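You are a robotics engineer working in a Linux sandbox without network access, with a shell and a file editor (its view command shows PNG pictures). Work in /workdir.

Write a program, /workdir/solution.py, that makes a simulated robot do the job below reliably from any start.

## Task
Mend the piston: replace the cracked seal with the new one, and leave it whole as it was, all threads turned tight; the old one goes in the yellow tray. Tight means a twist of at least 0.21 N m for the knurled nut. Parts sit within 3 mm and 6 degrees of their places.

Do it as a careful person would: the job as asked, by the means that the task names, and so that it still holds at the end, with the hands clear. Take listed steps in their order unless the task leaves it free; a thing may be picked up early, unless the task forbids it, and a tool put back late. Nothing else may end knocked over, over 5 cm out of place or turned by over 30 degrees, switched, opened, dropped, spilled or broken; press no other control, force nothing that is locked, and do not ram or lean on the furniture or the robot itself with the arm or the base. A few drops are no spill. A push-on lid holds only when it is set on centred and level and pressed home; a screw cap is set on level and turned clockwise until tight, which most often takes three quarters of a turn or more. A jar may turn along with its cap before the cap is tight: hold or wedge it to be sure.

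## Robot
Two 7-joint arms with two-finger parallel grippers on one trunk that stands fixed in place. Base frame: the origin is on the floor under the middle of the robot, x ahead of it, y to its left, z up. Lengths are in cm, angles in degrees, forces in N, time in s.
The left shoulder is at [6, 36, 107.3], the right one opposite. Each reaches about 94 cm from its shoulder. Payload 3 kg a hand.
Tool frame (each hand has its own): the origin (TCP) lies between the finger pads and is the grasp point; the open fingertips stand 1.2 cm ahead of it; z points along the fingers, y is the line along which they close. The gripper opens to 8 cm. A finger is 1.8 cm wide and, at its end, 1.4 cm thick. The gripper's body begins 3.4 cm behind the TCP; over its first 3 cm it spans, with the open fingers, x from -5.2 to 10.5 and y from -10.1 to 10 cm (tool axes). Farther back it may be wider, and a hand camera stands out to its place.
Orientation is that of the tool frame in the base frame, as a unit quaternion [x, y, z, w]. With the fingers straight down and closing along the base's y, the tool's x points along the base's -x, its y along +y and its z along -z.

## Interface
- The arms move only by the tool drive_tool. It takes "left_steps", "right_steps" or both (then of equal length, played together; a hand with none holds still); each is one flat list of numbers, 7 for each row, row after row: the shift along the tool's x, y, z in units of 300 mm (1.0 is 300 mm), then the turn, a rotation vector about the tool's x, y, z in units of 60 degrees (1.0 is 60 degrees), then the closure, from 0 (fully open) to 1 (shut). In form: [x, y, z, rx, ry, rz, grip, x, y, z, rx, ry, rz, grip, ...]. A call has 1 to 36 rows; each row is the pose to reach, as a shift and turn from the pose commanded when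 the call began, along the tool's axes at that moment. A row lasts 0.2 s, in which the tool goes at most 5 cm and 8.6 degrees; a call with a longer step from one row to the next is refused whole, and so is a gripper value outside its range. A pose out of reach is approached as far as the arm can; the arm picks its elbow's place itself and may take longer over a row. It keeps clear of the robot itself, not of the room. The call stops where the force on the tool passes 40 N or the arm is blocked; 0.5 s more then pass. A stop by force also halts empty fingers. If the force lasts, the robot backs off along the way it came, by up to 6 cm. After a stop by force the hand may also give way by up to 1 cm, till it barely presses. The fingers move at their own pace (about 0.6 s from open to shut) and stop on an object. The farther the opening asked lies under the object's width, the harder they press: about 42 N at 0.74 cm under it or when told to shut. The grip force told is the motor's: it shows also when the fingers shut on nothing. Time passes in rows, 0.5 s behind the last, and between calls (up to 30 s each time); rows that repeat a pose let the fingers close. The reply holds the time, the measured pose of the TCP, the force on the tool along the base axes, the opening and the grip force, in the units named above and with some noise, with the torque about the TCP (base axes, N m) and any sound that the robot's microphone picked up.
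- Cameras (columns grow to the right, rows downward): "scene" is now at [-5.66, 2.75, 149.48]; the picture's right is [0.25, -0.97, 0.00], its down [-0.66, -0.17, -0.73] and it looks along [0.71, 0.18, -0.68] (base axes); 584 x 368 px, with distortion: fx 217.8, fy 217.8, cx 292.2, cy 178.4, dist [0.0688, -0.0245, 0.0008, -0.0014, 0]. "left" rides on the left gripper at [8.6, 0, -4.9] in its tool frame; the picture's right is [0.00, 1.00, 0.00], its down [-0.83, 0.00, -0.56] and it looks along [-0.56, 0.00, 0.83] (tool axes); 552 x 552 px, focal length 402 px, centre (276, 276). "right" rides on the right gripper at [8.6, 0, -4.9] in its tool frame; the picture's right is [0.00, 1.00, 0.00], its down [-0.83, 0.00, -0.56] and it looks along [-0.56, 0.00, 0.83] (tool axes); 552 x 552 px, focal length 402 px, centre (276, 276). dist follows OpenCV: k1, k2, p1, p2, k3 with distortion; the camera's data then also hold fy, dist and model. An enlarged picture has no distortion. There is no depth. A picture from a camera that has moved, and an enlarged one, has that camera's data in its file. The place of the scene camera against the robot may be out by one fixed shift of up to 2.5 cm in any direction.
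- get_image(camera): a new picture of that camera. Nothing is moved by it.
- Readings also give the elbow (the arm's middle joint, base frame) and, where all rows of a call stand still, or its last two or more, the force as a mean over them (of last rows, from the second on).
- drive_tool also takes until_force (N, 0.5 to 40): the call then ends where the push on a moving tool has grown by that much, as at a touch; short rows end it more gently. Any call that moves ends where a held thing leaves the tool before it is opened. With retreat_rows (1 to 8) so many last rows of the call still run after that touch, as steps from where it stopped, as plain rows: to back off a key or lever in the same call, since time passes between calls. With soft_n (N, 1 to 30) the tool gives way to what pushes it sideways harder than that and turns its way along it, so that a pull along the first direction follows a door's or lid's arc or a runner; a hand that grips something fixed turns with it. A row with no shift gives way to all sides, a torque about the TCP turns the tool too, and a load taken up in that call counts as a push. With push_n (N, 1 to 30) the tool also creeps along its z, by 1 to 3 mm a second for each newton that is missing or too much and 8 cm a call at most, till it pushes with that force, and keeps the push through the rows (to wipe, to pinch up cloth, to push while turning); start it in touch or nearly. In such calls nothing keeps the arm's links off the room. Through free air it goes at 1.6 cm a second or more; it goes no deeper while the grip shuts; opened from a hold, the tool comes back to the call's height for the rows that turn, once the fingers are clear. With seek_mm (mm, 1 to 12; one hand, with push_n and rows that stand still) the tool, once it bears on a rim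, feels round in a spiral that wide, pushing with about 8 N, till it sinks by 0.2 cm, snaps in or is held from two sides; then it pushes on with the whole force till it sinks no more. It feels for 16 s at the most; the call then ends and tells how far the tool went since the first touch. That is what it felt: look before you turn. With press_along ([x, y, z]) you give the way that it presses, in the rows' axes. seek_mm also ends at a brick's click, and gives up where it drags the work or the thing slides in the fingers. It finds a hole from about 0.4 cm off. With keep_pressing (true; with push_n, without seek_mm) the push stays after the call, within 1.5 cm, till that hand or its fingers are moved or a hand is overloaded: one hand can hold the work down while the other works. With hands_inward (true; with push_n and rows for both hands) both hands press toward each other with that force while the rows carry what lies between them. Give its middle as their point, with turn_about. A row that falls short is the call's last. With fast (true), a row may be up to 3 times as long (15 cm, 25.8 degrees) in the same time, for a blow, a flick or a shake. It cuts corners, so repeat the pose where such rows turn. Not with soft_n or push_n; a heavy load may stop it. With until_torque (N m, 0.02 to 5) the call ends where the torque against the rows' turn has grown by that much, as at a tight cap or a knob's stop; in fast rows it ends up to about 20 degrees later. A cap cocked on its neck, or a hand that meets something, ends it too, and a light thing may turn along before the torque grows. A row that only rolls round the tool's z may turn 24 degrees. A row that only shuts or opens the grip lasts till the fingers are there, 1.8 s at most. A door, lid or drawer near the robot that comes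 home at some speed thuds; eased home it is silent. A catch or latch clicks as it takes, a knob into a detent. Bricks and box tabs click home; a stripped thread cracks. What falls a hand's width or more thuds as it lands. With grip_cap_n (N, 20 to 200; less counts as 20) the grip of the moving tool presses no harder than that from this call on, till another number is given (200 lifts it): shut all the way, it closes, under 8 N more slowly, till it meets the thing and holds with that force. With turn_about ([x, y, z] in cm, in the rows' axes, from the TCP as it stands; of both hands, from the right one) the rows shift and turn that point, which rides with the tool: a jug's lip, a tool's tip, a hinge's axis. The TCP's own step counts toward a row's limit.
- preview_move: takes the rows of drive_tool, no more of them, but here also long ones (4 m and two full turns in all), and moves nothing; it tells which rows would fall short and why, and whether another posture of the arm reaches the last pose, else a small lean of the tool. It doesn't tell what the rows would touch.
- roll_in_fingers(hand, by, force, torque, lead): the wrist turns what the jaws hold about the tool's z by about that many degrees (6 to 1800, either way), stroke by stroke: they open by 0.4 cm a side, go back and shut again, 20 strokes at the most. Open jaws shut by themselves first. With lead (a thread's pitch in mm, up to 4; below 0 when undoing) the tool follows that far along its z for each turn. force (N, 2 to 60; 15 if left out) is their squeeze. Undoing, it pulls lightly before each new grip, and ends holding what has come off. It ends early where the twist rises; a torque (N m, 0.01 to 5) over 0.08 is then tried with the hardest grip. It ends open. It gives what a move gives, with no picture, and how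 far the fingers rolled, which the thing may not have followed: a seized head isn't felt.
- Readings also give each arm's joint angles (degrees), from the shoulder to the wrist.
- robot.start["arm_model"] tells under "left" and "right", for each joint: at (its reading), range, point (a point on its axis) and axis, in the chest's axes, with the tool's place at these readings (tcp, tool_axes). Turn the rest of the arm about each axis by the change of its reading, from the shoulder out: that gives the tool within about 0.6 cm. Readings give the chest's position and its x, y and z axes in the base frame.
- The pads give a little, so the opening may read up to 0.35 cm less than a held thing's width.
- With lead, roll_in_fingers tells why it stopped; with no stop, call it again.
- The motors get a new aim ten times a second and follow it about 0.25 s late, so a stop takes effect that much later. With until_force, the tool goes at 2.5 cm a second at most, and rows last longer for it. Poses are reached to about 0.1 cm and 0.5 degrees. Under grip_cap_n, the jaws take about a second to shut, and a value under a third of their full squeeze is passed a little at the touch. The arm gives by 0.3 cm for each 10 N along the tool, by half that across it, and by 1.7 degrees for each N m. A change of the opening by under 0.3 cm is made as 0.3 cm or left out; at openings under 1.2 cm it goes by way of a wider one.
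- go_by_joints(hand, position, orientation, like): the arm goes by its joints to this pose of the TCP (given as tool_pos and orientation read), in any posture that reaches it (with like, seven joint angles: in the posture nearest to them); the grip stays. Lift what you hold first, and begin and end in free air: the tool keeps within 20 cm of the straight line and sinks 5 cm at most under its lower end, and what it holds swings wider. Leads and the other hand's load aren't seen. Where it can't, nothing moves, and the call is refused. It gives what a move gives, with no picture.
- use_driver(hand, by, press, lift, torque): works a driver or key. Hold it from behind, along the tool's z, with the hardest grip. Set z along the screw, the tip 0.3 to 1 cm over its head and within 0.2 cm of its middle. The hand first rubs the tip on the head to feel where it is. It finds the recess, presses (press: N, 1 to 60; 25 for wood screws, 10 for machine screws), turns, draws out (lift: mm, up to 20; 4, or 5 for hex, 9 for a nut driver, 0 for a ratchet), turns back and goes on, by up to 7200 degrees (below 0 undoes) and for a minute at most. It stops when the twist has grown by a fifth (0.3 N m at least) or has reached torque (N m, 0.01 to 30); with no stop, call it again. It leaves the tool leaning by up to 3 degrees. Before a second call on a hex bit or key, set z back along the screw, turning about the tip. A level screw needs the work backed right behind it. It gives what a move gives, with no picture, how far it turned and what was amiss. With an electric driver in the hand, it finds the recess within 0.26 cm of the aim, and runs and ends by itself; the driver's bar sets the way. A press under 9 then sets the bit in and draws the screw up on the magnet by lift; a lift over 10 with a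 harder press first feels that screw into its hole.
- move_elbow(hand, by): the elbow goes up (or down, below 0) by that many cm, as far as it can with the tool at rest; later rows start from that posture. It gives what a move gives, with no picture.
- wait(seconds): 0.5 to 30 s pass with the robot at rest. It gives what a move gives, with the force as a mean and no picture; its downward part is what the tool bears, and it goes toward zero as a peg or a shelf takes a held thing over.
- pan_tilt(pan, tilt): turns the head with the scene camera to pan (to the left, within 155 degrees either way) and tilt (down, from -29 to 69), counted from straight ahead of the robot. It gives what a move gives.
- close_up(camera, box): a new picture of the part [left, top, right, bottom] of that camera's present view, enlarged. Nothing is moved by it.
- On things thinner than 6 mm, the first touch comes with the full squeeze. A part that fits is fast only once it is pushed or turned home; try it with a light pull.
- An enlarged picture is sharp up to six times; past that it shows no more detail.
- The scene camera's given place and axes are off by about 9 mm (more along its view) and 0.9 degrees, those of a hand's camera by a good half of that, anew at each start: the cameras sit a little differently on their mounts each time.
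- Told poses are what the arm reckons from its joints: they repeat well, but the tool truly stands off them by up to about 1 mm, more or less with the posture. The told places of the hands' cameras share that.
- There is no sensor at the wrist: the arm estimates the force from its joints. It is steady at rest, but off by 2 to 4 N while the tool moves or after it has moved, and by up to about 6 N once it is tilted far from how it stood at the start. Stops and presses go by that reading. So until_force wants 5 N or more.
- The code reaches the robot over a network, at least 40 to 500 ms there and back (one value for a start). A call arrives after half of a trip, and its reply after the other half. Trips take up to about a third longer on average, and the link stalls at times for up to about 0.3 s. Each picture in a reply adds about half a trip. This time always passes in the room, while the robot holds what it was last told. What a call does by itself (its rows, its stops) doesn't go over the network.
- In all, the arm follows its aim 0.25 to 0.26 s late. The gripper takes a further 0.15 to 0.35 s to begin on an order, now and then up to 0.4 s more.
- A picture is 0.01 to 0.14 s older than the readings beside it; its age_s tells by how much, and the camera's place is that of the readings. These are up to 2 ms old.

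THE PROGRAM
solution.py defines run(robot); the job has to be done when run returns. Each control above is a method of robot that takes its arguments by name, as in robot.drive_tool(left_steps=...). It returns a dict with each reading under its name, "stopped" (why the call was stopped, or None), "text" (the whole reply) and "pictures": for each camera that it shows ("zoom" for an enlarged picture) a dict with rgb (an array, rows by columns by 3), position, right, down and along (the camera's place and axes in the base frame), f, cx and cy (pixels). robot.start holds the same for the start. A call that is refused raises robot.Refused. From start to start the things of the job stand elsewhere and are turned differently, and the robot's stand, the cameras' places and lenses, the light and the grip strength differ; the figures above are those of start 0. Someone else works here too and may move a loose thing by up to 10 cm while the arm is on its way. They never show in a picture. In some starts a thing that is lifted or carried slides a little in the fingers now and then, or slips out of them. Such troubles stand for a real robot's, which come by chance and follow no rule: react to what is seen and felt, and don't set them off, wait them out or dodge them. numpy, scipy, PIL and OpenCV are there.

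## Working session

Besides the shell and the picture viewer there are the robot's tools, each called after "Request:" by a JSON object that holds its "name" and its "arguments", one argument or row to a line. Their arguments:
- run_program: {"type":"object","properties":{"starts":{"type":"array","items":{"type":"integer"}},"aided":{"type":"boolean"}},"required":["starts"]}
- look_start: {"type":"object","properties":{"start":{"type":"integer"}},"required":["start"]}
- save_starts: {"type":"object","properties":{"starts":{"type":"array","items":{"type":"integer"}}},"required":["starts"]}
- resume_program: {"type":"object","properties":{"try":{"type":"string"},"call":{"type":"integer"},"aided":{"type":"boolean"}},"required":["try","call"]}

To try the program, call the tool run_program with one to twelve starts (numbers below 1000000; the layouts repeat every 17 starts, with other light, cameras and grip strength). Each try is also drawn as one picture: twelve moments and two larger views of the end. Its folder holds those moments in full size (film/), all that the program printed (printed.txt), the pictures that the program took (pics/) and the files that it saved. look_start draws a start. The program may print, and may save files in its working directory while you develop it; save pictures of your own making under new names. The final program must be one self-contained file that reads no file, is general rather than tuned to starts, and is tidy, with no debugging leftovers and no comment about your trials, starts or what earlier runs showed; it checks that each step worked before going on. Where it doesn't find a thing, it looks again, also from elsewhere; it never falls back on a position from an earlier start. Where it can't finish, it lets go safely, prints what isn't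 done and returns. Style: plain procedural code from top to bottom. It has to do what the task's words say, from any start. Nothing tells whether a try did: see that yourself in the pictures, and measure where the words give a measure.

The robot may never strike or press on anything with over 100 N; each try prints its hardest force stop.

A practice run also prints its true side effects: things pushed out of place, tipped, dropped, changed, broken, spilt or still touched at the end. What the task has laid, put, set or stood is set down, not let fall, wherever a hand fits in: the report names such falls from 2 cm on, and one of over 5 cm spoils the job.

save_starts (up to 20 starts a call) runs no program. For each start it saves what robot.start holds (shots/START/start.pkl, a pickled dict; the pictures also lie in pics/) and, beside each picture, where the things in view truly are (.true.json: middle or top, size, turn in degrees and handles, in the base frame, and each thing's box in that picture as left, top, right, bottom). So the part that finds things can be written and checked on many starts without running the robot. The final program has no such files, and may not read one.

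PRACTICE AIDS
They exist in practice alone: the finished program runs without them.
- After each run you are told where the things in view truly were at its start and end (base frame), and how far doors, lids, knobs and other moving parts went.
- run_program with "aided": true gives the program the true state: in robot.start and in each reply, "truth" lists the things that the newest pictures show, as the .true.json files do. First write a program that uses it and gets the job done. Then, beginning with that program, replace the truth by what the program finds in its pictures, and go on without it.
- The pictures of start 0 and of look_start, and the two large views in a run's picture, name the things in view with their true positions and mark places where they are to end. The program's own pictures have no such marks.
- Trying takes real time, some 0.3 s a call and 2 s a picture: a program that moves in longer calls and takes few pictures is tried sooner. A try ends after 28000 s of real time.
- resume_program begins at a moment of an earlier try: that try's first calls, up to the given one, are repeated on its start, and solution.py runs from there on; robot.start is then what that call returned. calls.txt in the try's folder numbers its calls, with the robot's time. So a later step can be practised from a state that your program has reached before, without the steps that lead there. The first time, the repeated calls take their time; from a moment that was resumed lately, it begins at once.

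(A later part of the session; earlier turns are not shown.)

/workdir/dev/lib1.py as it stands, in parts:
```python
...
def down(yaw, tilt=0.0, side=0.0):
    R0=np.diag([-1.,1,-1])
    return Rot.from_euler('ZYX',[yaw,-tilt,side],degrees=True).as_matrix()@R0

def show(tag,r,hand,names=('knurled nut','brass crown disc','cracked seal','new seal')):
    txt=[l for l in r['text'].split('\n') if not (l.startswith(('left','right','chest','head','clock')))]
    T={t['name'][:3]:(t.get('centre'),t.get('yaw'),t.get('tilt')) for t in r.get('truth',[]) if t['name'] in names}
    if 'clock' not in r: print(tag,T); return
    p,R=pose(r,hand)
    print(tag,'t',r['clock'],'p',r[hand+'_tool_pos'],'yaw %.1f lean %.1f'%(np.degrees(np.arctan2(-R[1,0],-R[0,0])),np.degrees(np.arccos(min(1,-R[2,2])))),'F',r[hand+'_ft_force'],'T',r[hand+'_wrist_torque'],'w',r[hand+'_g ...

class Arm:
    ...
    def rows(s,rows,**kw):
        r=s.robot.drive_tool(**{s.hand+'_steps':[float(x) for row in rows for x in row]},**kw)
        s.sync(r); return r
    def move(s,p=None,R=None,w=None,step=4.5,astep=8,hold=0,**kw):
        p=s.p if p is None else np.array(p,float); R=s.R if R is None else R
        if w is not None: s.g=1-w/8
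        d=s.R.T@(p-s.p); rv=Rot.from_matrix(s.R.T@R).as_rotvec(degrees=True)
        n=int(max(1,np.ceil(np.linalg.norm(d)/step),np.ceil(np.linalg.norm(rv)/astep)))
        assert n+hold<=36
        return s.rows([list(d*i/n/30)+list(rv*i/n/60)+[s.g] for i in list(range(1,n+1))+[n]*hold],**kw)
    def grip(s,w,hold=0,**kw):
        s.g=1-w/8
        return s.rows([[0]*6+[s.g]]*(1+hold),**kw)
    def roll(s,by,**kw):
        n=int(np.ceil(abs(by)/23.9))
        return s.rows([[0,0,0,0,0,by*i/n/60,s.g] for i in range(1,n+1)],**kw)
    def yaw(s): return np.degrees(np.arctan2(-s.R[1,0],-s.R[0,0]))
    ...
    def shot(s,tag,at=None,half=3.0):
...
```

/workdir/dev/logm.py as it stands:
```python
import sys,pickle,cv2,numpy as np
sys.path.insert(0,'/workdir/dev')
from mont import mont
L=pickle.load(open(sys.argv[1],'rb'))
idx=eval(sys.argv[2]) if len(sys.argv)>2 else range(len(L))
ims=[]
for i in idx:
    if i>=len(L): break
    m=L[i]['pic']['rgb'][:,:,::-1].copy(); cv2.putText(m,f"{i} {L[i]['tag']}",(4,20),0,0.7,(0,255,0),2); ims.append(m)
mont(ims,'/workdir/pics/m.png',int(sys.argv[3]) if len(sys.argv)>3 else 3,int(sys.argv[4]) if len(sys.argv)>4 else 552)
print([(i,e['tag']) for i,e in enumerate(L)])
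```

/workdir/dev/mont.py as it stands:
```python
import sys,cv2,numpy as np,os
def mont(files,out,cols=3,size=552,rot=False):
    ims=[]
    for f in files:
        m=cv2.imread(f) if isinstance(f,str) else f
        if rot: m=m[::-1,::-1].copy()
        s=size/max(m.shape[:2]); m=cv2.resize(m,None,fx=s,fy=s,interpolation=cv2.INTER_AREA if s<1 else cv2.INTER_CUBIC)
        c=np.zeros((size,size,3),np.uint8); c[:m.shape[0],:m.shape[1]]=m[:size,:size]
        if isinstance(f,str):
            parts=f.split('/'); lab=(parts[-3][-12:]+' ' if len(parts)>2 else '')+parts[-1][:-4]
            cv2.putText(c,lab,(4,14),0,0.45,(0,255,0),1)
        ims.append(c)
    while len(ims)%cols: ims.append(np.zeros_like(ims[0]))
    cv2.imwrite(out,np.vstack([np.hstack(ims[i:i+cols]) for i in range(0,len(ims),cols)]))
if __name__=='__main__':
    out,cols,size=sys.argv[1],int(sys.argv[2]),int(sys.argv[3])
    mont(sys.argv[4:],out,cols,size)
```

```bash
cd /workdir; ls -l --time-style=full-iso runs | tail -4; for d in runs/007* runs/008*; do grep -v '^  ' $d/printed.txt | sed -e "s/stopped in row.*got//"| cut -c1-220; done; python3 dev/logm.py runs/007_start0/log.pkl "range(12)" 4 480
```

```text
drwxr-xr-x 4 agent agent 4096 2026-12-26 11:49:56.629932270 +0000 006_start0
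drwxr-xr-x 4 agent agent 4096 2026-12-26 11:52:27.225937774 +0000 007_start0
drwxr-xr-x 4 agent agent 4096 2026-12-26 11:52:20.221937518 +0000 007_start10
drwxr-xr-x 4 agent agent 4096 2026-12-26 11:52:43.193938358 +0000 007_start16
touch t 13.8 p [64.65, 20.1, 75.28] yaw 71.3 lean 0.0 F [0.7, 0.5, 2.2] T [-0.28, 0.1, -0.07] w 6.0 0.1 j7 99.3 | [""] {'new': ([64.6, 20.1, 74.5], -66.0, 0)}
up t 14.7 p [64.56, 20.17, 75.42] yaw 71.3 lean 0.0 F [0.5, 0.1, 1.8] T [-0.14, 0.06, -0.14] w 6.0 0.0 j7 99.3 | [] {'new': ([64.6, 20.1, 74.5], -66.0, 0)}
grip 4.3 t 16.6 p [64.56, 20.16, 75.42] yaw 71.7 lean 0.0 F [0.3, 1.1, 1.5] T [-0.13, 0.08, 0.0] w 4.33 1.5 j7 99.6 | [] {'new': ([64.5, 20.2, 74.5], -66.0, 0)}
grip 4.0 t 18.5 p [64.56, 20.16, 75.44] yaw 71.7 lean 0.0 F [0.1, 1.0, 1.8] T [-0.12, 0.09, 0.01] w 3.96 1.3 j7 99.6 | [] {'new': ([64.5, 20.2, 74.5], -66.0, 0)}
grip 3.7 t 20.4 p [64.56, 20.15, 75.45] yaw 71.7 lean 0.0 F [0.2, 1.1, 1.8] T [-0.13, 0.1, -0.02] w 3.72 2.0 j7 99.6 | [] {'new': ([64.5, 20.2, 74.5], -67.0, 0)}
grip 3.4 t 22.4 p [64.56, 20.15, 75.46] yaw 71.7 lean 0.0 F [0.4, 1.0, 1.7] T [-0.15, 0.09, -0.02] w 3.44 4.6 j7 99.6 | [] {'new': ([64.5, 20.1, 74.5], -67.0, 0)}
grip 3.0 t 24.1 p [64.55, 20.15, 75.44] yaw 71.7 lean 0.0 F [0.3, 1.1, 1.3] T [-0.12, 0.1, -0.01] w 2.52 20.5 j7 99.6 | ['stopped in row 3 (left hand): the held thing left the tool; the commanded pose is now the measured
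grip t 25.6 p [64.54, 20.15, 75.45] yaw 71.7 lean 0.0 F [0.3, 1.1, 1.4] T [-0.13, 0.1, 0.01] w 5.54 0.1 j7 99.6 | [] {'new': ([64.5, 20.1, 74.5], -67.0, 0)}
grip t 27.9 p [64.52, 20.14, 75.5] yaw 71.7 lean 0.0 F [0.2, 0.8, 1.7] T [-0.18, 0.11, 0.05] w 3.94 7.6 j7 99.6 | [] {'new': ([64.5, 20.1, 74.5], -68.0, 0)}
lift t 29.2 p [64.5, 20.2, 78.42] yaw 71.7 lean 0.0 F [1.7, 0.2, 1.1] T [-0.11, 0.32, 0.01] w 3.92 1.6 j7 98.5 | [] {'new': ([64.5, 20.2, 77.4], -68.0, 0)}
lift t 31.3 p [64.48, 20.17, 88.49] yaw 31.3 lean 0.1 F [0.3, 0.6, 2.2] T [-0.16, 0.22, -0.03] w 3.92 1.7 j7 58.2 | [] {'new': ([64.4, 20.2, 87.5], -108.0, 0)}
lift t 33.4 p [64.55, 20.13, 76.92] yaw 71.4 lean 0.3 F [0.0, 0.6, 2.3] T [-0.15, 0.13, 0.05] w 3.92 1.0 j7 98.2 | [] {'new': ([64.5, 20.1, 75.9], -68.0, 0)}
set t 36.4 p [64.49, 20.2, 75.32] yaw 71.3 lean 0.3 F [0.1, 0.7, 1.5] T [-0.05, 0.07, 0.11] w 3.92 1.5 j7 98.3 | [""] {'new': ([64.4, 20.2, 74.5], -69.0, 0)}
touch t 12.8 p [59.0, -19.34, 75.22] yaw -10.7 lean 0.2 F [-1.0, 0.2, 0.9] T [-0.07, -0.21, 0.11] w 6.0 0.0 j7 38.8 | [""] {'new': ([59.0, -19.4, 74.5], 169.0, 0)}
up t 13.5 p [58.97, -19.44, 75.34] yaw -11.1 lean 0.2 F [-0.9, 0.1, 0.0] T [-0.12, -0.3, -0.03] w 6.0 0.1 j7 39.1 | [] {'new': ([59.0, -19.4, 74.5], 169.0, 0)}
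grip 4.3 t 15.3 p [58.97, -19.43, 75.35] yaw -11.1 lean 0.2 F [-0.9, 0.4, 0.1] T [-0.18, -0.28, -0.04] w 4.31 0.6 j7 39.1 | [] {'new': ([59.0, -19.3, 74.5], 169.0, 0)}
grip 4.0 t 17.1 p [58.97, -19.43, 75.37] yaw -11.1 lean 0.2 F [-1.0, 0.2, 0.5] T [-0.15, -0.27, -0.04] w 3.98 1.0 j7 39.1 | [] {'new': ([59.0, -19.3, 74.5], 169.0, 0)}
grip 3.7 t 19.0 p [58.98, -19.43, 75.33] yaw -11.1 lean 0.2 F [-0.7, 0.3, 0.4] T [-0.17, -0.25, -0.03] w 3.74 1.9 j7 39.1 | [] {'new': ([59.0, -19.3, 74.5], 169.0, 0)}
grip 3.4 t 20.9 p [58.98, -19.43, 75.34] yaw -11.1 lean 0.2 F [-0.5, 0.3, 0.5] T [-0.18, -0.24, -0.02] w 3.44 4.0 j7 39.1 | [] {'new': ([59.0, -19.3, 74.5], 169.0, 0)}
grip 3.0 t 22.5 p [58.98, -19.43, 75.35] yaw -11.1 lean 0.2 F [-0.6, 0.0, 0.3] T [-0.12, -0.26, 0.02] w 3.12 7.1 j7 39.1 | [] {'new': ([59.0, -19.3, 74.5], 169.0, 0)}
grip t 23.8 p [58.98, -19.43, 75.35] yaw -11.1 lean 0.2 F [-0.6, 0.1, 0.4] T [-0.12, -0.26, 0.02] w 5.52 0.0 j7 39.1 | [] {'new': ([59.0, -19.3, 74.5], 169.0, 0)}
grip t 25.4 p [58.98, -19.42, 75.38] yaw -11.1 lean 0.2 F [-0.5, -0.1, 2.3] T [-0.13, -0.1, 0.02] w 3.73 2.8 j7 39.1 | [] {'new': ([59.0, -19.3, 74.5], 169.0, 0)}
lift t 27.0 p [58.98, -19.49, 78.25] yaw -11.1 lean 0.2 F [0.5, -0.2, -0.8] T [-0.29, 0.02, 0.02] w 4.02 0.1 j7 37.9 | [] {'new': ([59.0, -19.4, 74.5], 169.0, 0)}
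lift t 28.7 p [58.92, -19.5, 88.28] yaw -50.9 lean 0.4 F [-0.8, 0.1, -0.3] T [-0.05, -0.23, 0.1] w 4.02 0.0 j7 70.3 | [] {'new': ([59.0, -19.4, 74.5], 169.0, 0)}
lift t 30.6 p [58.97, -19.48, 76.87] yaw -10.6 lean 0.3 F [-0.1, 0.9, 0.1] T [-0.08, -0.06, -0.02] w 4.02 0.1 j7 37.9 | [] {'new': ([59.0, -19.4, 74.5], 169.0, 0)}
set t 32.5 p [58.95, -19.55, 76.22] yaw -10.9 lean 0.3 F [-0.3, 0.6, 0.9] T [0.0, 0.06, 0.1] w 4.02 0.1 j7 38.2 | [""] {'new': ([59.0, -19.4, 74.5], 169.0, 0)}
touch t 17.7 p [63.23, 21.39, 75.26] yaw 62.1 lean 0.1 F [1.4, 0.3, 1.0] T [0.1, 0.15, 0.08] w 5.98 0.0 j7 82.3 | [""] {'new': ([63.2, 21.4, 74.5], -81.0, 0)}
up t 18.7 p [63.15, 21.35, 75.35] yaw 62.0 lean 0.1 F [1.6, 0.1, 0.1] T [0.14, 0.18, 0.02] w 5.98 0.1 j7 82.3 | [] {'new': ([63.2, 21.4, 74.5], -81.0, 0)}
grip 4.3 t 22.7 p [63.14, 21.36, 75.38] yaw 61.5 lean 0.1 F [1.2, 0.3, 0.5] T [0.12, 0.17, 0.04] w 4.34 1.0 j7 81.9 | [] {'new': ([63.2, 21.4, 74.5], -82.0, 0)}
grip 4.0 t 25.6 p [63.14, 21.36, 75.39] yaw 61.5 lean 0.1 F [1.2, 0.4, 0.4] T [0.14, 0.16, 0.02] w 3.81 4.4 j7 81.9 | [] {'new': ([63.2, 21.4, 74.5], -83.0, 0)}
grip 3.7 t 28.6 p [63.14, 21.36, 75.32] yaw 61.6 lean 0.1 F [0.5, 1.0, 1.1] T [0.14, 0.02, 0.1] w 3.6 2.8 j7 81.9 | [] {'new': ([63.2, 21.3, 74.5], -84.0, 0)}
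grip 3.4 t 30.3 p [63.14, 21.4, 75.34] yaw 61.6 lean 0.4 F [0.8, 0.7, 0.0] T [0.13, 0.04, 0.04] w 2.8 12.1 j7 81.4 | ['stopped in row 2 (left hand): the held thing left the tool; the commanded pose is now the measured on
grip 3.0 t 32.1 p [63.14, 21.4, 75.37] yaw 61.6 lean 0.4 F [0.5, 0.4, 0.2] T [0.16, 0.04, 0.03] w 2.55 18.3 j7 81.4 | ['stopped in row 2 (left hand): the held thing left the tool; the commanded pose is now the measured o
grip t 34.0 p [63.14, 21.4, 75.38] yaw 61.6 lean 0.4 F [0.6, 0.5, 0.4] T [0.15, 0.05, 0.02] w 5.56 0.1 j7 81.4 | [] {'new': ([63.2, 21.4, 74.5], -85.0, 0)}
grip t 36.8 p [63.14, 21.4, 75.41] yaw 61.6 lean 0.4 F [0.5, 0.5, 0.3] T [0.15, 0.04, 0.03] w 4.09 2.7 j7 81.4 | [] {'new': ([63.2, 21.4, 74.5], -85.0, 0)}
lift t 38.3 p [63.13, 21.41, 78.38] yaw 61.6 lean 0.4 F [0.1, 0.8, -0.8] T [0.02, -0.07, 0.09] w 3.81 4.2 j7 80.8 | [] {'new': ([63.1, 21.4, 77.4], -85.0, 0)}
lift t 40.6 p [63.14, 21.43, 88.44] yaw 21.7 lean 0.2 F [-1.3, 0.8, -1.0] T [0.15, -0.16, 0.05] w 3.78 1.5 j7 42.8 | [] {'new': ([63.2, 21.4, 87.4], -125.0, 0)}
lift t 43.1 p [63.13, 21.37, 76.89] yaw 62.5 lean 0.2 F [0.5, 1.7, -0.2] T [-0.11, 0.08, 0.02] w 3.78 1.9 j7 81.3 | [] {'new': ([63.2, 21.4, 75.8], -84.0, 0)}
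set t 46.4 p [63.15, 21.38, 75.4] yaw 62.2 lean 0.2 F [1.1, 1.5, -0.3] T [-0.12, 0.04, -0.03] w 3.81 4.2 j7 81.2 | [""] {'new': ([63.2, 21.3, 74.6], -84.0, 0)}
[(0, 'hand'), (1, 'hand'), (2, 'seal'), (3, 'seal'), (4, 'w4.3'), (5, 'w4.0'), (6, 'w3.7'), (7, 'w3.4'), (8, 'w3.0'), (9, 'lifted'), (10, 'lifted'), (11, 'lifted')]grep: runs/008*/printed.txt: No such file or directory
```

View /workdir/pics/m.png

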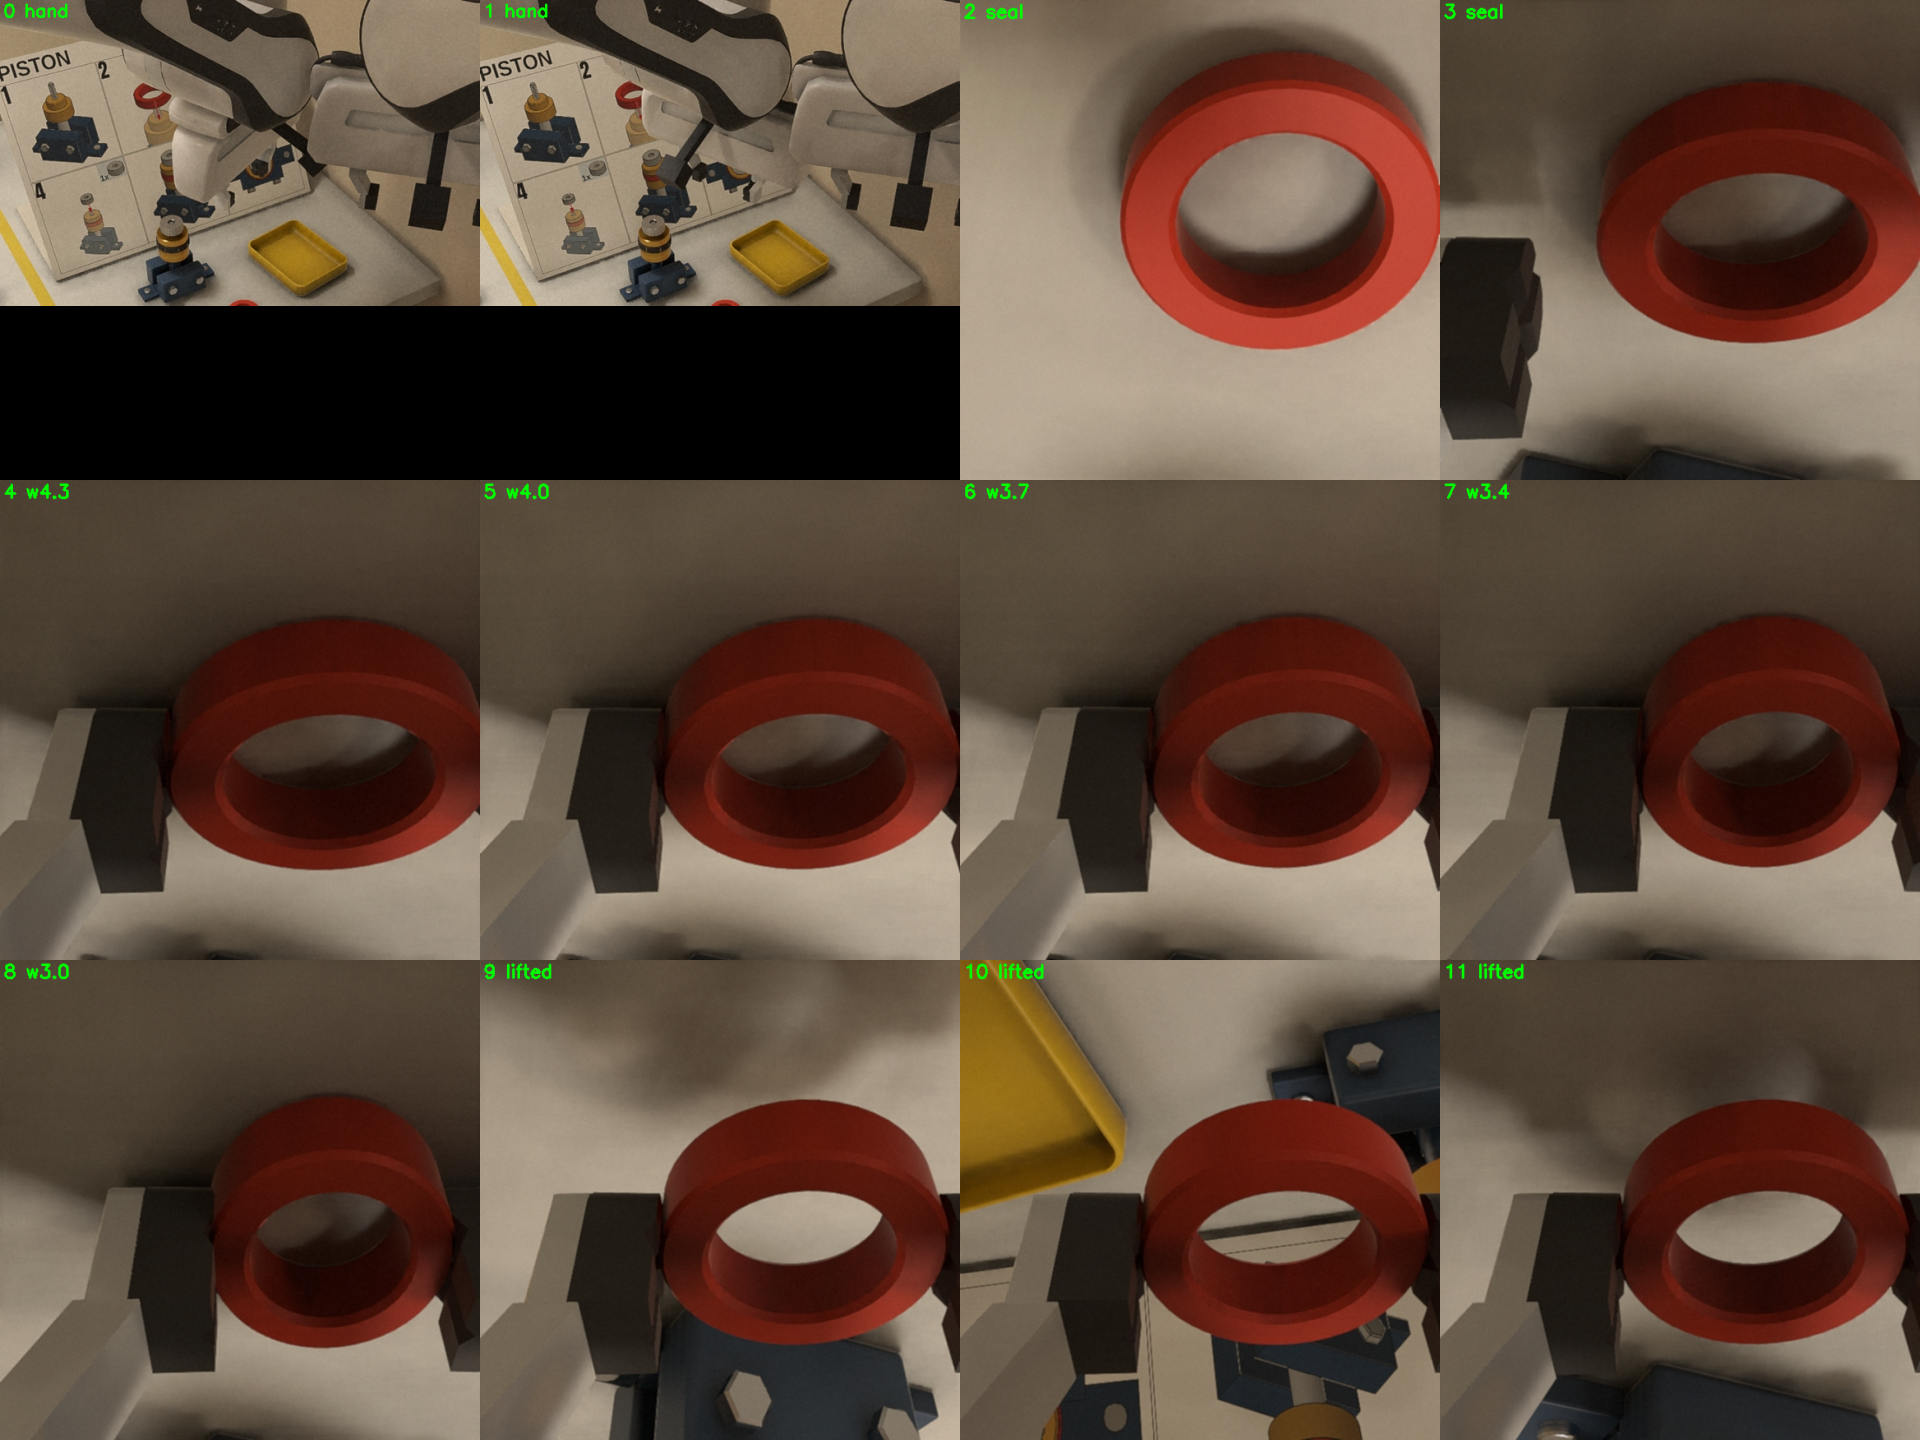

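```bash
cd /workdir; tail -14 runs/006_start0/calls.txt; python3 - <<'EOF'
s=open('dev/lib1.py').read()
s=s.replace("""    if 'clock' not in r: print(tag,T); return
""","""    T={k:v for k,v in T.items() if SEEN.get(k)!=v}; SEEN.update(T)
    txt=[t[:22]+'..'+t[28:60] if t.startswith('stopped in') else t for t in txt]
    if 'clock' not in r:
        if T: print(tag,T)
        return
""").replace("def show(","SEEN={}\ndef show(")
s=s.replace("print(tag,'t',r['clock'],'p',r[hand+'_tool_pos'],'yaw %.1f lean %.1f'","print(tag,r['clock'],r[hand+'_tool_pos'],'y%.0f l%.1f'")
s=s.replace("'T',r[hand+'_wrist_torque'],","'Tz',r[hand+'_wrist_torque'][2],").replace(",'j7',r[hand+'_joint angles'][6],'|',txt,T)",",txt or '',T or '')")
open('dev/lib1.py','w').write(s)
EOF
cat dev/lib1.py > solution.py; cat >> solution.py <<'EOF'

def run(robot):
    c=np.array([68.24,30.75,84.4]); yaw=45
    hand='left'
    f=np.array([.7071,.7071,0]); l=np.array([-.7071,.7071,0]); Z=np.array([0,0,1.])
    def P(z,df=0,dl=0): return np.array([c[0],c[1],z])+df*f+dl*l
    a=Arm(robot,hand)
    S=lambda tag,r: show(tag,r,hand)
    a.move(P(85),down(yaw),w=6)
    S('at',a.move(P(82.5),down(yaw),step=2)); S('grip',a.grip(3.6,hold=2))
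    S('lift',a.move(P(83.8),step=0.3))
    S('lift',a.move(P(87.5),step=1))
    a.shot('old held',a.p+a.R@[0,0,0.3],3.5)
    t=np.array([76.7,15.4,0])
    S('over',a.move(t+87.5*Z,down(20))); S('low',a.move(t+77*Z))
    S('set',a.move(t+75*Z,step=0.2,until_force=6)); S('open',a.grip(5.2)); a.move(t+88*Z); a.shot('tray')
    s=np.array([64.6,20.1,0])
    a.move(s+88*Z,down(71),w=6); a.move(s+76*Z); a.move(s+75.35*Z,hold=1)
    S('grip',a.grip(3.6,hold=3)); S('lift',a.move(s+88*Z))
    a.move(P(88),down(45)); a.shot('new held',a.p+a.R@[0,0,0.6],3.5)
    a.move(P(85),step=1); a.shot('new held',a.p+a.R@[0,0,0.6],3.5)
    for z in (84.1,83.8,83.5,83.2,82.95):
        S('down',a.move(P(z),down(45),step=0.2,hold=2)); a.shot('z%.1f'%z,a.p+a.R@[0,0,0.6],3.5)
    S('open',a.grip(6,hold=2)); a.shot('open',a.p+a.R@[0,0,0.6],3.5)
    a.move(P(86)); a.shot('up',P(82.5),3.5)
EOF
```

```text
74 119.1 s drive_tool
75 121.3 s drive_tool
76 122.6 s drive_tool
77 124.2 s drive_tool
78 124.3 s close_up
79 126.7 s drive_tool
80 126.8 s close_up
81 128.2 s drive_tool
82 129.5 s drive_tool
83 129.7 s close_up
84 131.2 s drive_tool
85 133.2 s drive_tool
86 133.3 s close_up
87 133.6 s close_up
```

Request:
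{"name": "resume_program", "arguments": {
  "try": "runs/006_start0",
  "call": 79,
  "aided": true
}}

```text
start 0: the program ran to its end; ended at 166 s after 35 calls; force stops 0; side effects: none; picture: runs/008_start0/film.png
truly, at the start (base frame, cm): new seal middle [64.6, 20.1, 74.5], turned -66.0 degrees; brass crown disc middle [68.2, 30.8, 83.1], turned -45.0 degrees; knurled nut middle [68.2, 30.8, 84.4], turned -45.0 degrees; cracked seal middle [68.2, 30.8, 82.1], turned -45.0 degrees; tray top [76.7, 15.4, 74.4], turned -37.0 degrees; walnut tamper grip middle [46.0, 44.5, 75.8], turned -45.0 degrees; brass pommel middle [43.0, 38.7, 74.9], turned -45.0 degrees; blue levelling collar middle [52.2, 49.4, 74.5], turned -45.0 degrees; tamping disc middle [58.1, 55.7, 77.7], turned -45.0 degrees; red towel middle [30.5, 70.4, 76.2], its own corners [[26.9, 66.0, 74.3], [38.8, 63.9, 75.3], [38.6, 69.0, 74.3], [20.8, 77.1, 74.3]], 22% lying open
truly, at the end (base frame, cm): new seal middle [68.2, 30.8, 82.1], turned -92.0 degrees; brass crown disc middle [59.1, 38.4, 74.5], turned -105.0 degrees; knurled nut middle [56.2, 30.0, 74.8], turned 50.0 degrees; cracked seal middle [76.8, 15.3, 74.9], turned -70.0 degrees; tray top [76.8, 15.3, 74.4], turned -37.0 degrees; leaflet middle [85.6, 38.5, 87.3], turned -46.0 degrees; yellow tray middle [76.8, 15.3, 75.1], turned -37.0 degrees; blue levelling collar middle [52.2, 49.4, 74.5], turned -45.0 degrees; walnut tamper grip middle [46.0, 44.5, 75.8], turned -45.0 degrees; brass pommel middle [43.0, 38.7, 74.9], turned -45.0 degrees; tamping disc middle [58.1, 55.7, 77.7], turned -45.0 degrees
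at 129.1 [68.21, 30.77, 82.52] y45 l0.0 F [2.1, 1.4, 1.9] Tz -0.04 w 5.96 0.1  {'new': ([64.6, 20.1, 74.5], -66.0, 0), 'bra': ([59.1, 38.4, 74.5], -105.0, 0), 'knu': ([56.2, 30.0, 74.8], 50.0, 0), 'cra': ([68.2, 30.8, 82.1], -45.0, 0)}
grip 131.1 [68.21, 30.77, 82.5] y45 l0.0 F [2.3, 1.7, 2.1] Tz 0.01 w 4.3 41.8  
lift 132.8 [68.25, 30.77, 83.78] y45 l0.0 F [1.1, 1.5, 0.4] Tz -0.04 w 4.3 41.4  {'cra': ([68.2, 30.8, 83.4], -45.0, 0)}
lift 134.1 [68.25, 30.64, 87.27] y45 l0.1 F [1.6, 1.4, 1.7] Tz -0.06 w 3.55 0.7 ['stopped in row 4 (left..: the held thing left the tool; '] {'cra': ([68.2, 30.7, 86.3], -45.0, 0)}
over 135.8 [76.67, 15.45, 87.54] y20 l0.3 F [1.5, 1.8, 3.1] Tz 0.04 w 3.61 3.3  {'cra': ([76.6, 15.5, 86.6], -70.0, 0)}
low 137.2 [76.8, 15.31, 76.98] y20 l0.1 F [1.6, 0.2, 2.3] Tz -0.15 w 3.61 3.1  {'cra': ([76.8, 15.3, 76.0], -70.0, 0)}
set 139.6 [76.74, 15.41, 75.74] y20 l0.1 F [1.8, 1.7, 2.3] Tz 0.03 w 3.61 3.3 ['stopped in row 9 (left..: the force on the tool changed '] {'cra': ([76.7, 15.4, 74.9], -70.0, 0)}
open 140.9 [76.74, 15.42, 75.74] y20 l0.1 F [1.7, 1.6, 2.2] Tz 0.0 w 5.22 0.0  {'cra': ([76.8, 15.3, 74.9], -70.0, 0)}
grip 148.8 [64.59, 20.08, 75.39] y71 l0.1 F [1.0, 0.0, 1.6] Tz 0.0 w 3.46 4.3  {'new': ([64.5, 20.1, 74.5], -66.0, 0)}
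lift 150.2 [64.55, 20.13, 87.97] y71 l0.1 F [0.7, -0.2, 0.9] Tz 0.11 w 3.46 4.4  {'new': ([64.5, 20.2, 87.1], -66.0, 0)}
  new held {'new': ([68.3, 30.8, 87.1], -92.0, 0)}
  new held {'new': ([68.3, 30.9, 84.1], -92.0, 0)}
down 155.6 [68.21, 30.74, 84.01] y45 l0.3 F [0.8, 0.2, 2.3] Tz 0.05 w 4.3 38.9  {'new': ([68.2, 30.8, 83.1], -92.0, 0)}
down 157.3 [68.26, 30.75, 83.8] y45 l0.2 F [1.6, 0.9, 2.7] Tz -0.03 w 4.3 39.0  {'new': ([68.3, 30.8, 82.9], -92.0, 0)}
down 159.1 [68.27, 30.75, 83.56] y45 l0.3 F [1.6, 1.2, 2.3] Tz 0.01 w 4.3 39.7  {'new': ([68.3, 30.8, 82.7], -92.0, 0)}
down 160.9 [68.24, 30.75, 83.16] y45 l0.2 F [1.5, 2.1, 1.6] Tz -0.03 w 4.3 39.3  {'new': ([68.2, 30.8, 82.3], -92.0, 0)}
down 162.6 [68.22, 30.75, 82.98] y45 l0.2 F [1.1, 2.0, 3.1] Tz -0.08 w 4.3 39.3  {'new': ([68.2, 30.8, 82.1], -92.0, 0)}
open 164.7 [68.22, 30.75, 82.98] y45 l0.2 F [1.1, 2.0, 2.1] Tz -0.07 w 6.0 0.0
```

```bash
cd /workdir; d=$(ls -d runs/* | tail -1); head -16 $d/printed.txt; python3 dev/logm.py $d/log.pkl "range(12)" 4 400
```

```text
at 129.1 [68.21, 30.77, 82.52] y45 l0.0 F [2.1, 1.4, 1.9] Tz -0.04 w 5.96 0.1  {'new': ([64.6, 20.1, 74.5], -66.0, 0), 'bra': ([59.1, 38.4, 74.5], -105.0, 0), 'knu': ([56.2, 30.0, 74.8], 50.0, 0), 'cra': ([68.2, 30.8, 82.1], -45.0, 0)}
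grip 131.1 [68.21, 30.77, 82.5] y45 l0.0 F [2.3, 1.7, 2.1] Tz 0.01 w 4.3 41.8  
lift 132.8 [68.25, 30.77, 83.78] y45 l0.0 F [1.1, 1.5, 0.4] Tz -0.04 w 4.3 41.4  {'cra': ([68.2, 30.8, 83.4], -45.0, 0)}
lift 134.1 [68.25, 30.64, 87.27] y45 l0.1 F [1.6, 1.4, 1.7] Tz -0.06 w 3.55 0.7 ['stopped in row 4 (left..: the held thing left the tool; '] {'cra': ([68.2, 30.7, 86.3], -45.0, 0)}
over 135.8 [76.67, 15.45, 87.54] y20 l0.3 F [1.5, 1.8, 3.1] Tz 0.04 w 3.61 3.3  {'cra': ([76.6, 15.5, 86.6], -70.0, 0)}
low 137.2 [76.8, 15.31, 76.98] y20 l0.1 F [1.6, 0.2, 2.3] Tz -0.15 w 3.61 3.1  {'cra': ([76.8, 15.3, 76.0], -70.0, 0)}
set 139.6 [76.74, 15.41, 75.74] y20 l0.1 F [1.8, 1.7, 2.3] Tz 0.03 w 3.61 3.3 ['stopped in row 9 (left..: the force on the tool changed '] {'cra': ([76.7, 15.4, 74.9], -70.0, 0)}
open 140.9 [76.74, 15.42, 75.74] y20 l0.1 F [1.7, 1.6, 2.2] Tz 0.0 w 5.22 0.0  {'cra': ([76.8, 15.3, 74.9], -70.0, 0)}
grip 148.8 [64.59, 20.08, 75.39] y71 l0.1 F [1.0, 0.0, 1.6] Tz 0.0 w 3.46 4.3  {'new': ([64.5, 20.1, 74.5], -66.0, 0)}
lift 150.2 [64.55, 20.13, 87.97] y71 l0.1 F [0.7, -0.2, 0.9] Tz 0.11 w 3.46 4.4  {'new': ([64.5, 20.2, 87.1], -66.0, 0)}
  new held {'new': ([68.3, 30.8, 87.1], -92.0, 0)}
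  new held {'new': ([68.3, 30.9, 84.1], -92.0, 0)}
down 155.6 [68.21, 30.74, 84.01] y45 l0.3 F [0.8, 0.2, 2.3] Tz 0.05 w 4.3 38.9  {'new': ([68.2, 30.8, 83.1], -92.0, 0)}
down 157.3 [68.26, 30.75, 83.8] y45 l0.2 F [1.6, 0.9, 2.7] Tz -0.03 w 4.3 39.0  {'new': ([68.3, 30.8, 82.9], -92.0, 0)}
down 159.1 [68.27, 30.75, 83.56] y45 l0.3 F [1.6, 1.2, 2.3] Tz 0.01 w 4.3 39.7  {'new': ([68.3, 30.8, 82.7], -92.0, 0)}
down 160.9 [68.24, 30.75, 83.16] y45 l0.2 F [1.5, 2.1, 1.6] Tz -0.03 w 4.3 39.3  {'new': ([68.2, 30.8, 82.3], -92.0, 0)}
[(0, 'old held'), (1, 'tray'), (2, 'new held'), (3, 'new held'), (4, 'z84.1'), (5, 'z83.8'), (6, 'z83.5'), (7, 'z83.2'), (8, 'z83.0'), (9, 'open'), (10, 'up')]
```

View /workdir/pics/m.png

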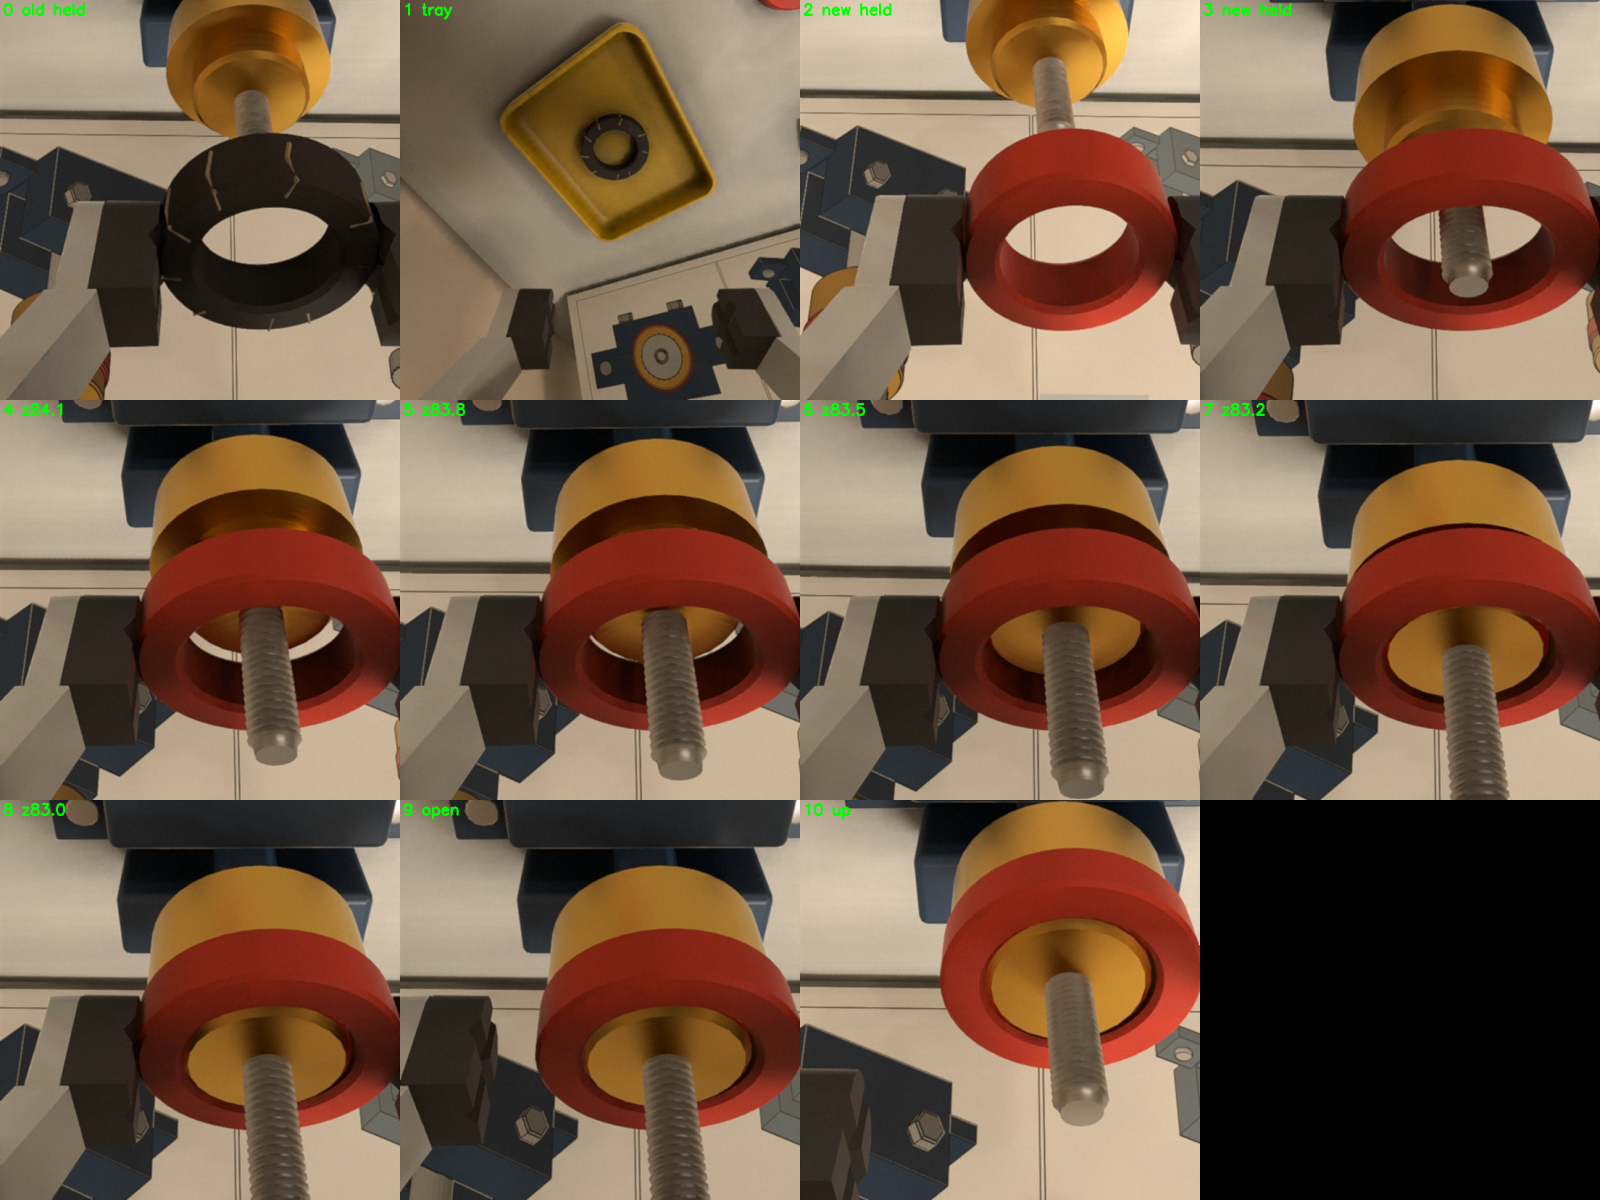

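```bash
cd /workdir; tail -3 runs/008_start0/calls.txt; cat dev/lib1.py > solution.py; cat >> solution.py <<'EOF'

def run(robot):
    c=np.array([68.24,30.75,84.4]); yaw=45
    hand='left'
    f=np.array([.7071,.7071,0]); l=np.array([-.7071,.7071,0]); Z=np.array([0,0,1.])
    def P(z,df=0,dl=0): return np.array([c[0],c[1],z])+df*f+dl*l
    a=Arm(robot,hand)
    S=lambda tag,r: show(tag,r,hand)
    a.move(P(88),w=6)
    d=np.array([59.08,38.42,0])
    a.move(d+88*Z,down(-15)); a.move(d+76*Z); a.move(d+75.35*Z,down(-15),hold=1); S('grip',a.grip(3.2))
    a.move(d+88*Z); a.move(P(87),down(45)); S('over',a.move(P(86.6),down(45),hold=1))
    S('down',a.move(P(83.5),down(45),step=0.2,until_force=8)); a.grip(5.5); a.move(P(88)); a.shot('disc on',P(84),3.5)
    d=np.array([56.22,30.03,0])
    a.move(d+88*Z,down(15)); a.move(d+76*Z); a.move(d+75.35*Z,down(15),hold=1); S('grip',a.grip(2.2))
    a.move(d+88*Z); a.move(P(87.2),down(65)); S('over',a.move(P(86.8),down(65),hold=1)); a.shot('nut over',P(86),3.5)
    S('down',a.move(P(85),down(65),step=0.2,until_force=6)); a.shot('nut on',P(85.5),3.5)
    z=a.p[2]-0.1
    for k in range(9):
        a.move(P(z-0.05),down(65))
        if k: a.grip(2.2)
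        r=a.roll(285,until_torque=0.25); S('turn',r); z-=0.1
        if r['stopped']: break
        a.grip(4.2); a.roll(-285)
    a.shot('tight',P(85),3.5)
    a.grip(4.2); S('open',robot.wait(seconds=1)); a.roll(-20);a.roll(-20); a.move(P(a.p[2]),down(a.yaw())); S('rest',robot.wait(seconds=1)); a.grip(0)
    for k in range(14):
        a.rows([[0,0,0,0,0,2/60,1.0]]*3); S('step',a.last)
    a.grip(5); S('open',a.last)
EOF
```

```text
112 164.8 s close_up
113 165.8 s drive_tool
114 165.9 s close_up
```

Request:
{"name": "resume_program", "arguments": {
  "try": "runs/008_start0",
  "call": 113,
  "aided": true
}}

```text
start 0: the program ran to its end; ended at 294 s after 77 calls; force stops 1, the hardest at 40 N; side effects: none; picture: runs/009_start0/film.png
truly, at the start (base frame, cm): new seal middle [64.6, 20.1, 74.5], turned -66.0 degrees; brass crown disc middle [68.2, 30.8, 83.1], turned -45.0 degrees; knurled nut middle [68.2, 30.8, 84.4], turned -45.0 degrees; cracked seal middle [68.2, 30.8, 82.1], turned -45.0 degrees; tray top [76.7, 15.4, 74.4], turned -37.0 degrees; walnut tamper grip middle [46.0, 44.5, 75.8], turned -45.0 degrees; brass pommel middle [43.0, 38.7, 74.9], turned -45.0 degrees; blue levelling collar middle [52.2, 49.4, 74.5], turned -45.0 degrees; tamping disc middle [58.1, 55.7, 77.7], turned -45.0 degrees; red towel middle [30.5, 70.4, 76.2], its own corners [[26.9, 66.0, 74.3], [38.8, 63.9, 75.3], [38.6, 69.0, 74.3], [20.8, 77.1, 74.3]], 22% lying open
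truly, at the end (base frame, cm): new seal middle [68.3, 30.7, 82.1], turned -104.0 degrees; brass crown disc middle [68.2, 30.7, 83.1], turned -126.0 degrees; knurled nut middle [59.5, 30.3, 74.8], turned 65.0 degrees; cracked seal middle [76.7, 15.6, 74.9], turned -70.0 degrees; tray top [76.7, 15.6, 74.4], turned -37.0 degrees; leaflet middle [85.6, 38.5, 87.3], turned -46.0 degrees; yellow tray middle [76.7, 15.6, 75.1], turned -37.0 degrees; blue levelling collar middle [52.2, 49.4, 74.5], turned -45.0 degrees; walnut tamper grip middle [46.0, 44.5, 75.8], turned -45.0 degrees; brass pommel middle [43.0, 38.7, 74.9], turned -45.0 degrees; tamping disc middle [58.1, 55.7, 77.7], turned -45.0 degrees
25, 30.7, 84.35] y10 l0.3 F [0.3, 0.2, 1.1] Tz -0.07 w 4.24 0.0 ['stops so far: 1, the hardest at 40 N'] 
step 276.8 [68.23, 30.67, 84.36] y9 l0.3 F [0.7, -0.3, 1.4] Tz -0.14 w 3.85 42.0 ['stops so far: 1, the hardest at 40 N'] {'bra': ([68.2, 30.7, 83.1], -100.0, 0)}
step 278.1 [68.21, 30.78, 84.34] y7 l0.3 F [1.7, 0.1, 1.5] Tz -0.11 w 3.85 41.9 ['stops so far: 1, the hardest at 40 N'] {'bra': ([68.2, 30.8, 83.1], -102.0, 0)}
step 279.4 [68.22, 30.79, 84.34] y4 l0.3 F [1.9, 0.3, 2.0] Tz -0.04 w 3.85 42.4 ['stops so far: 1, the hardest at 40 N'] {'bra': ([68.2, 30.8, 83.1], -104.0, 0)}
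step 280.6 [68.22, 30.79, 84.34] y3 l0.3 F [1.7, 0.6, 2.2] Tz 0.06 w 3.85 42.2 ['stops so far: 1, the hardest at 40 N'] {'bra': ([68.2, 30.8, 83.1], -106.0, 0)}
step 281.9 [68.2, 30.74, 84.34] y0 l0.3 F [1.4, 1.5, 1.6] Tz -0.13 w 3.85 42.0 ['stops so far: 1, the hardest at 40 N'] {'bra': ([68.2, 30.8, 83.1], -108.0, 0)}
step 283.1 [68.2, 30.73, 84.34] y-1 l0.3 F [1.9, 1.1, 1.8] Tz -0.07 w 3.85 41.9 ['stops so far: 1, the hardest at 40 N'] {'bra': ([68.2, 30.7, 83.1], -110.0, 0)}
step 284.4 [68.2, 30.73, 84.34] y-3 l0.3 F [1.6, 1.8, 2.2] Tz -0.05 w 3.85 41.8 ['stops so far: 1, the hardest at 40 N'] {'bra': ([68.2, 30.7, 83.1], -112.0, 0)}
step 285.7 [68.2, 30.73, 84.34] y-5 l0.3 F [1.3, 1.0, 3.1] Tz -0.13 w 3.85 42.1 ['stops so far: 1, the hardest at 40 N'] {'bra': ([68.2, 30.7, 83.1], -114.0, 0)}
step 286.9 [68.2, 30.74, 84.34] y-7 l0.3 F [1.2, 1.5, 2.5] Tz -0.07 w 3.85 41.6 ['stops so far: 1, the hardest at 40 N'] {'bra': ([68.2, 30.8, 83.1], -116.0, 0)}
step 288.2 [68.2, 30.74, 84.34] y-9 l0.3 F [2.4, 0.9, 2.9] Tz 0.01 w 3.85 41.5 ['stops so far: 1, the hardest at 40 N'] {'bra': ([68.2, 30.7, 83.1], -118.0, 0)}
step 289.5 [68.21, 30.75, 84.34] y-12 l0.3 F [1.5, 1.4, 2.2] Tz -0.04 w 3.85 42.1 ['stops so far: 1, the hardest at 40 N'] {'bra': ([68.2, 30.8, 83.1], -120.0, 0)}
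step 290.8 [68.2, 30.73, 84.34] y-14 l0.3 F [1.1, 1.5, 1.5] Tz 0.01 w 3.85 41.9 ['stops so far: 1, the hardest at 40 N'] {'bra': ([68.2, 30.7, 83.1], -122.0, 0)}
step 292.1 [68.21, 30.71, 84.35] y-15 l0.3 F [1.0, 1.3, 0.8] Tz -0.1 w 3.85 41.9 ['stops so far: 1, the hardest at 40 N'] {'bra': ([68.2, 30.7, 83.1], -124.0, 0)}
step 293.3 [68.21, 30.71, 84.35] y-17 l0.2 F [0.8, 1.3, 0.8] Tz -0.08 w 3.85 41.4 ['stops so far: 1, the hardest at 40 N'] {'bra': ([68.2, 30.7, 83.1], -126.0, 0)}
open 294.4 [68.21, 30.71, 84.35] y-17 l0.2 F [0.7, 1.1, 0.7] Tz -0.07 w 4.96 0.0 ['stops so far: 1, the hardest at 40 N']
```

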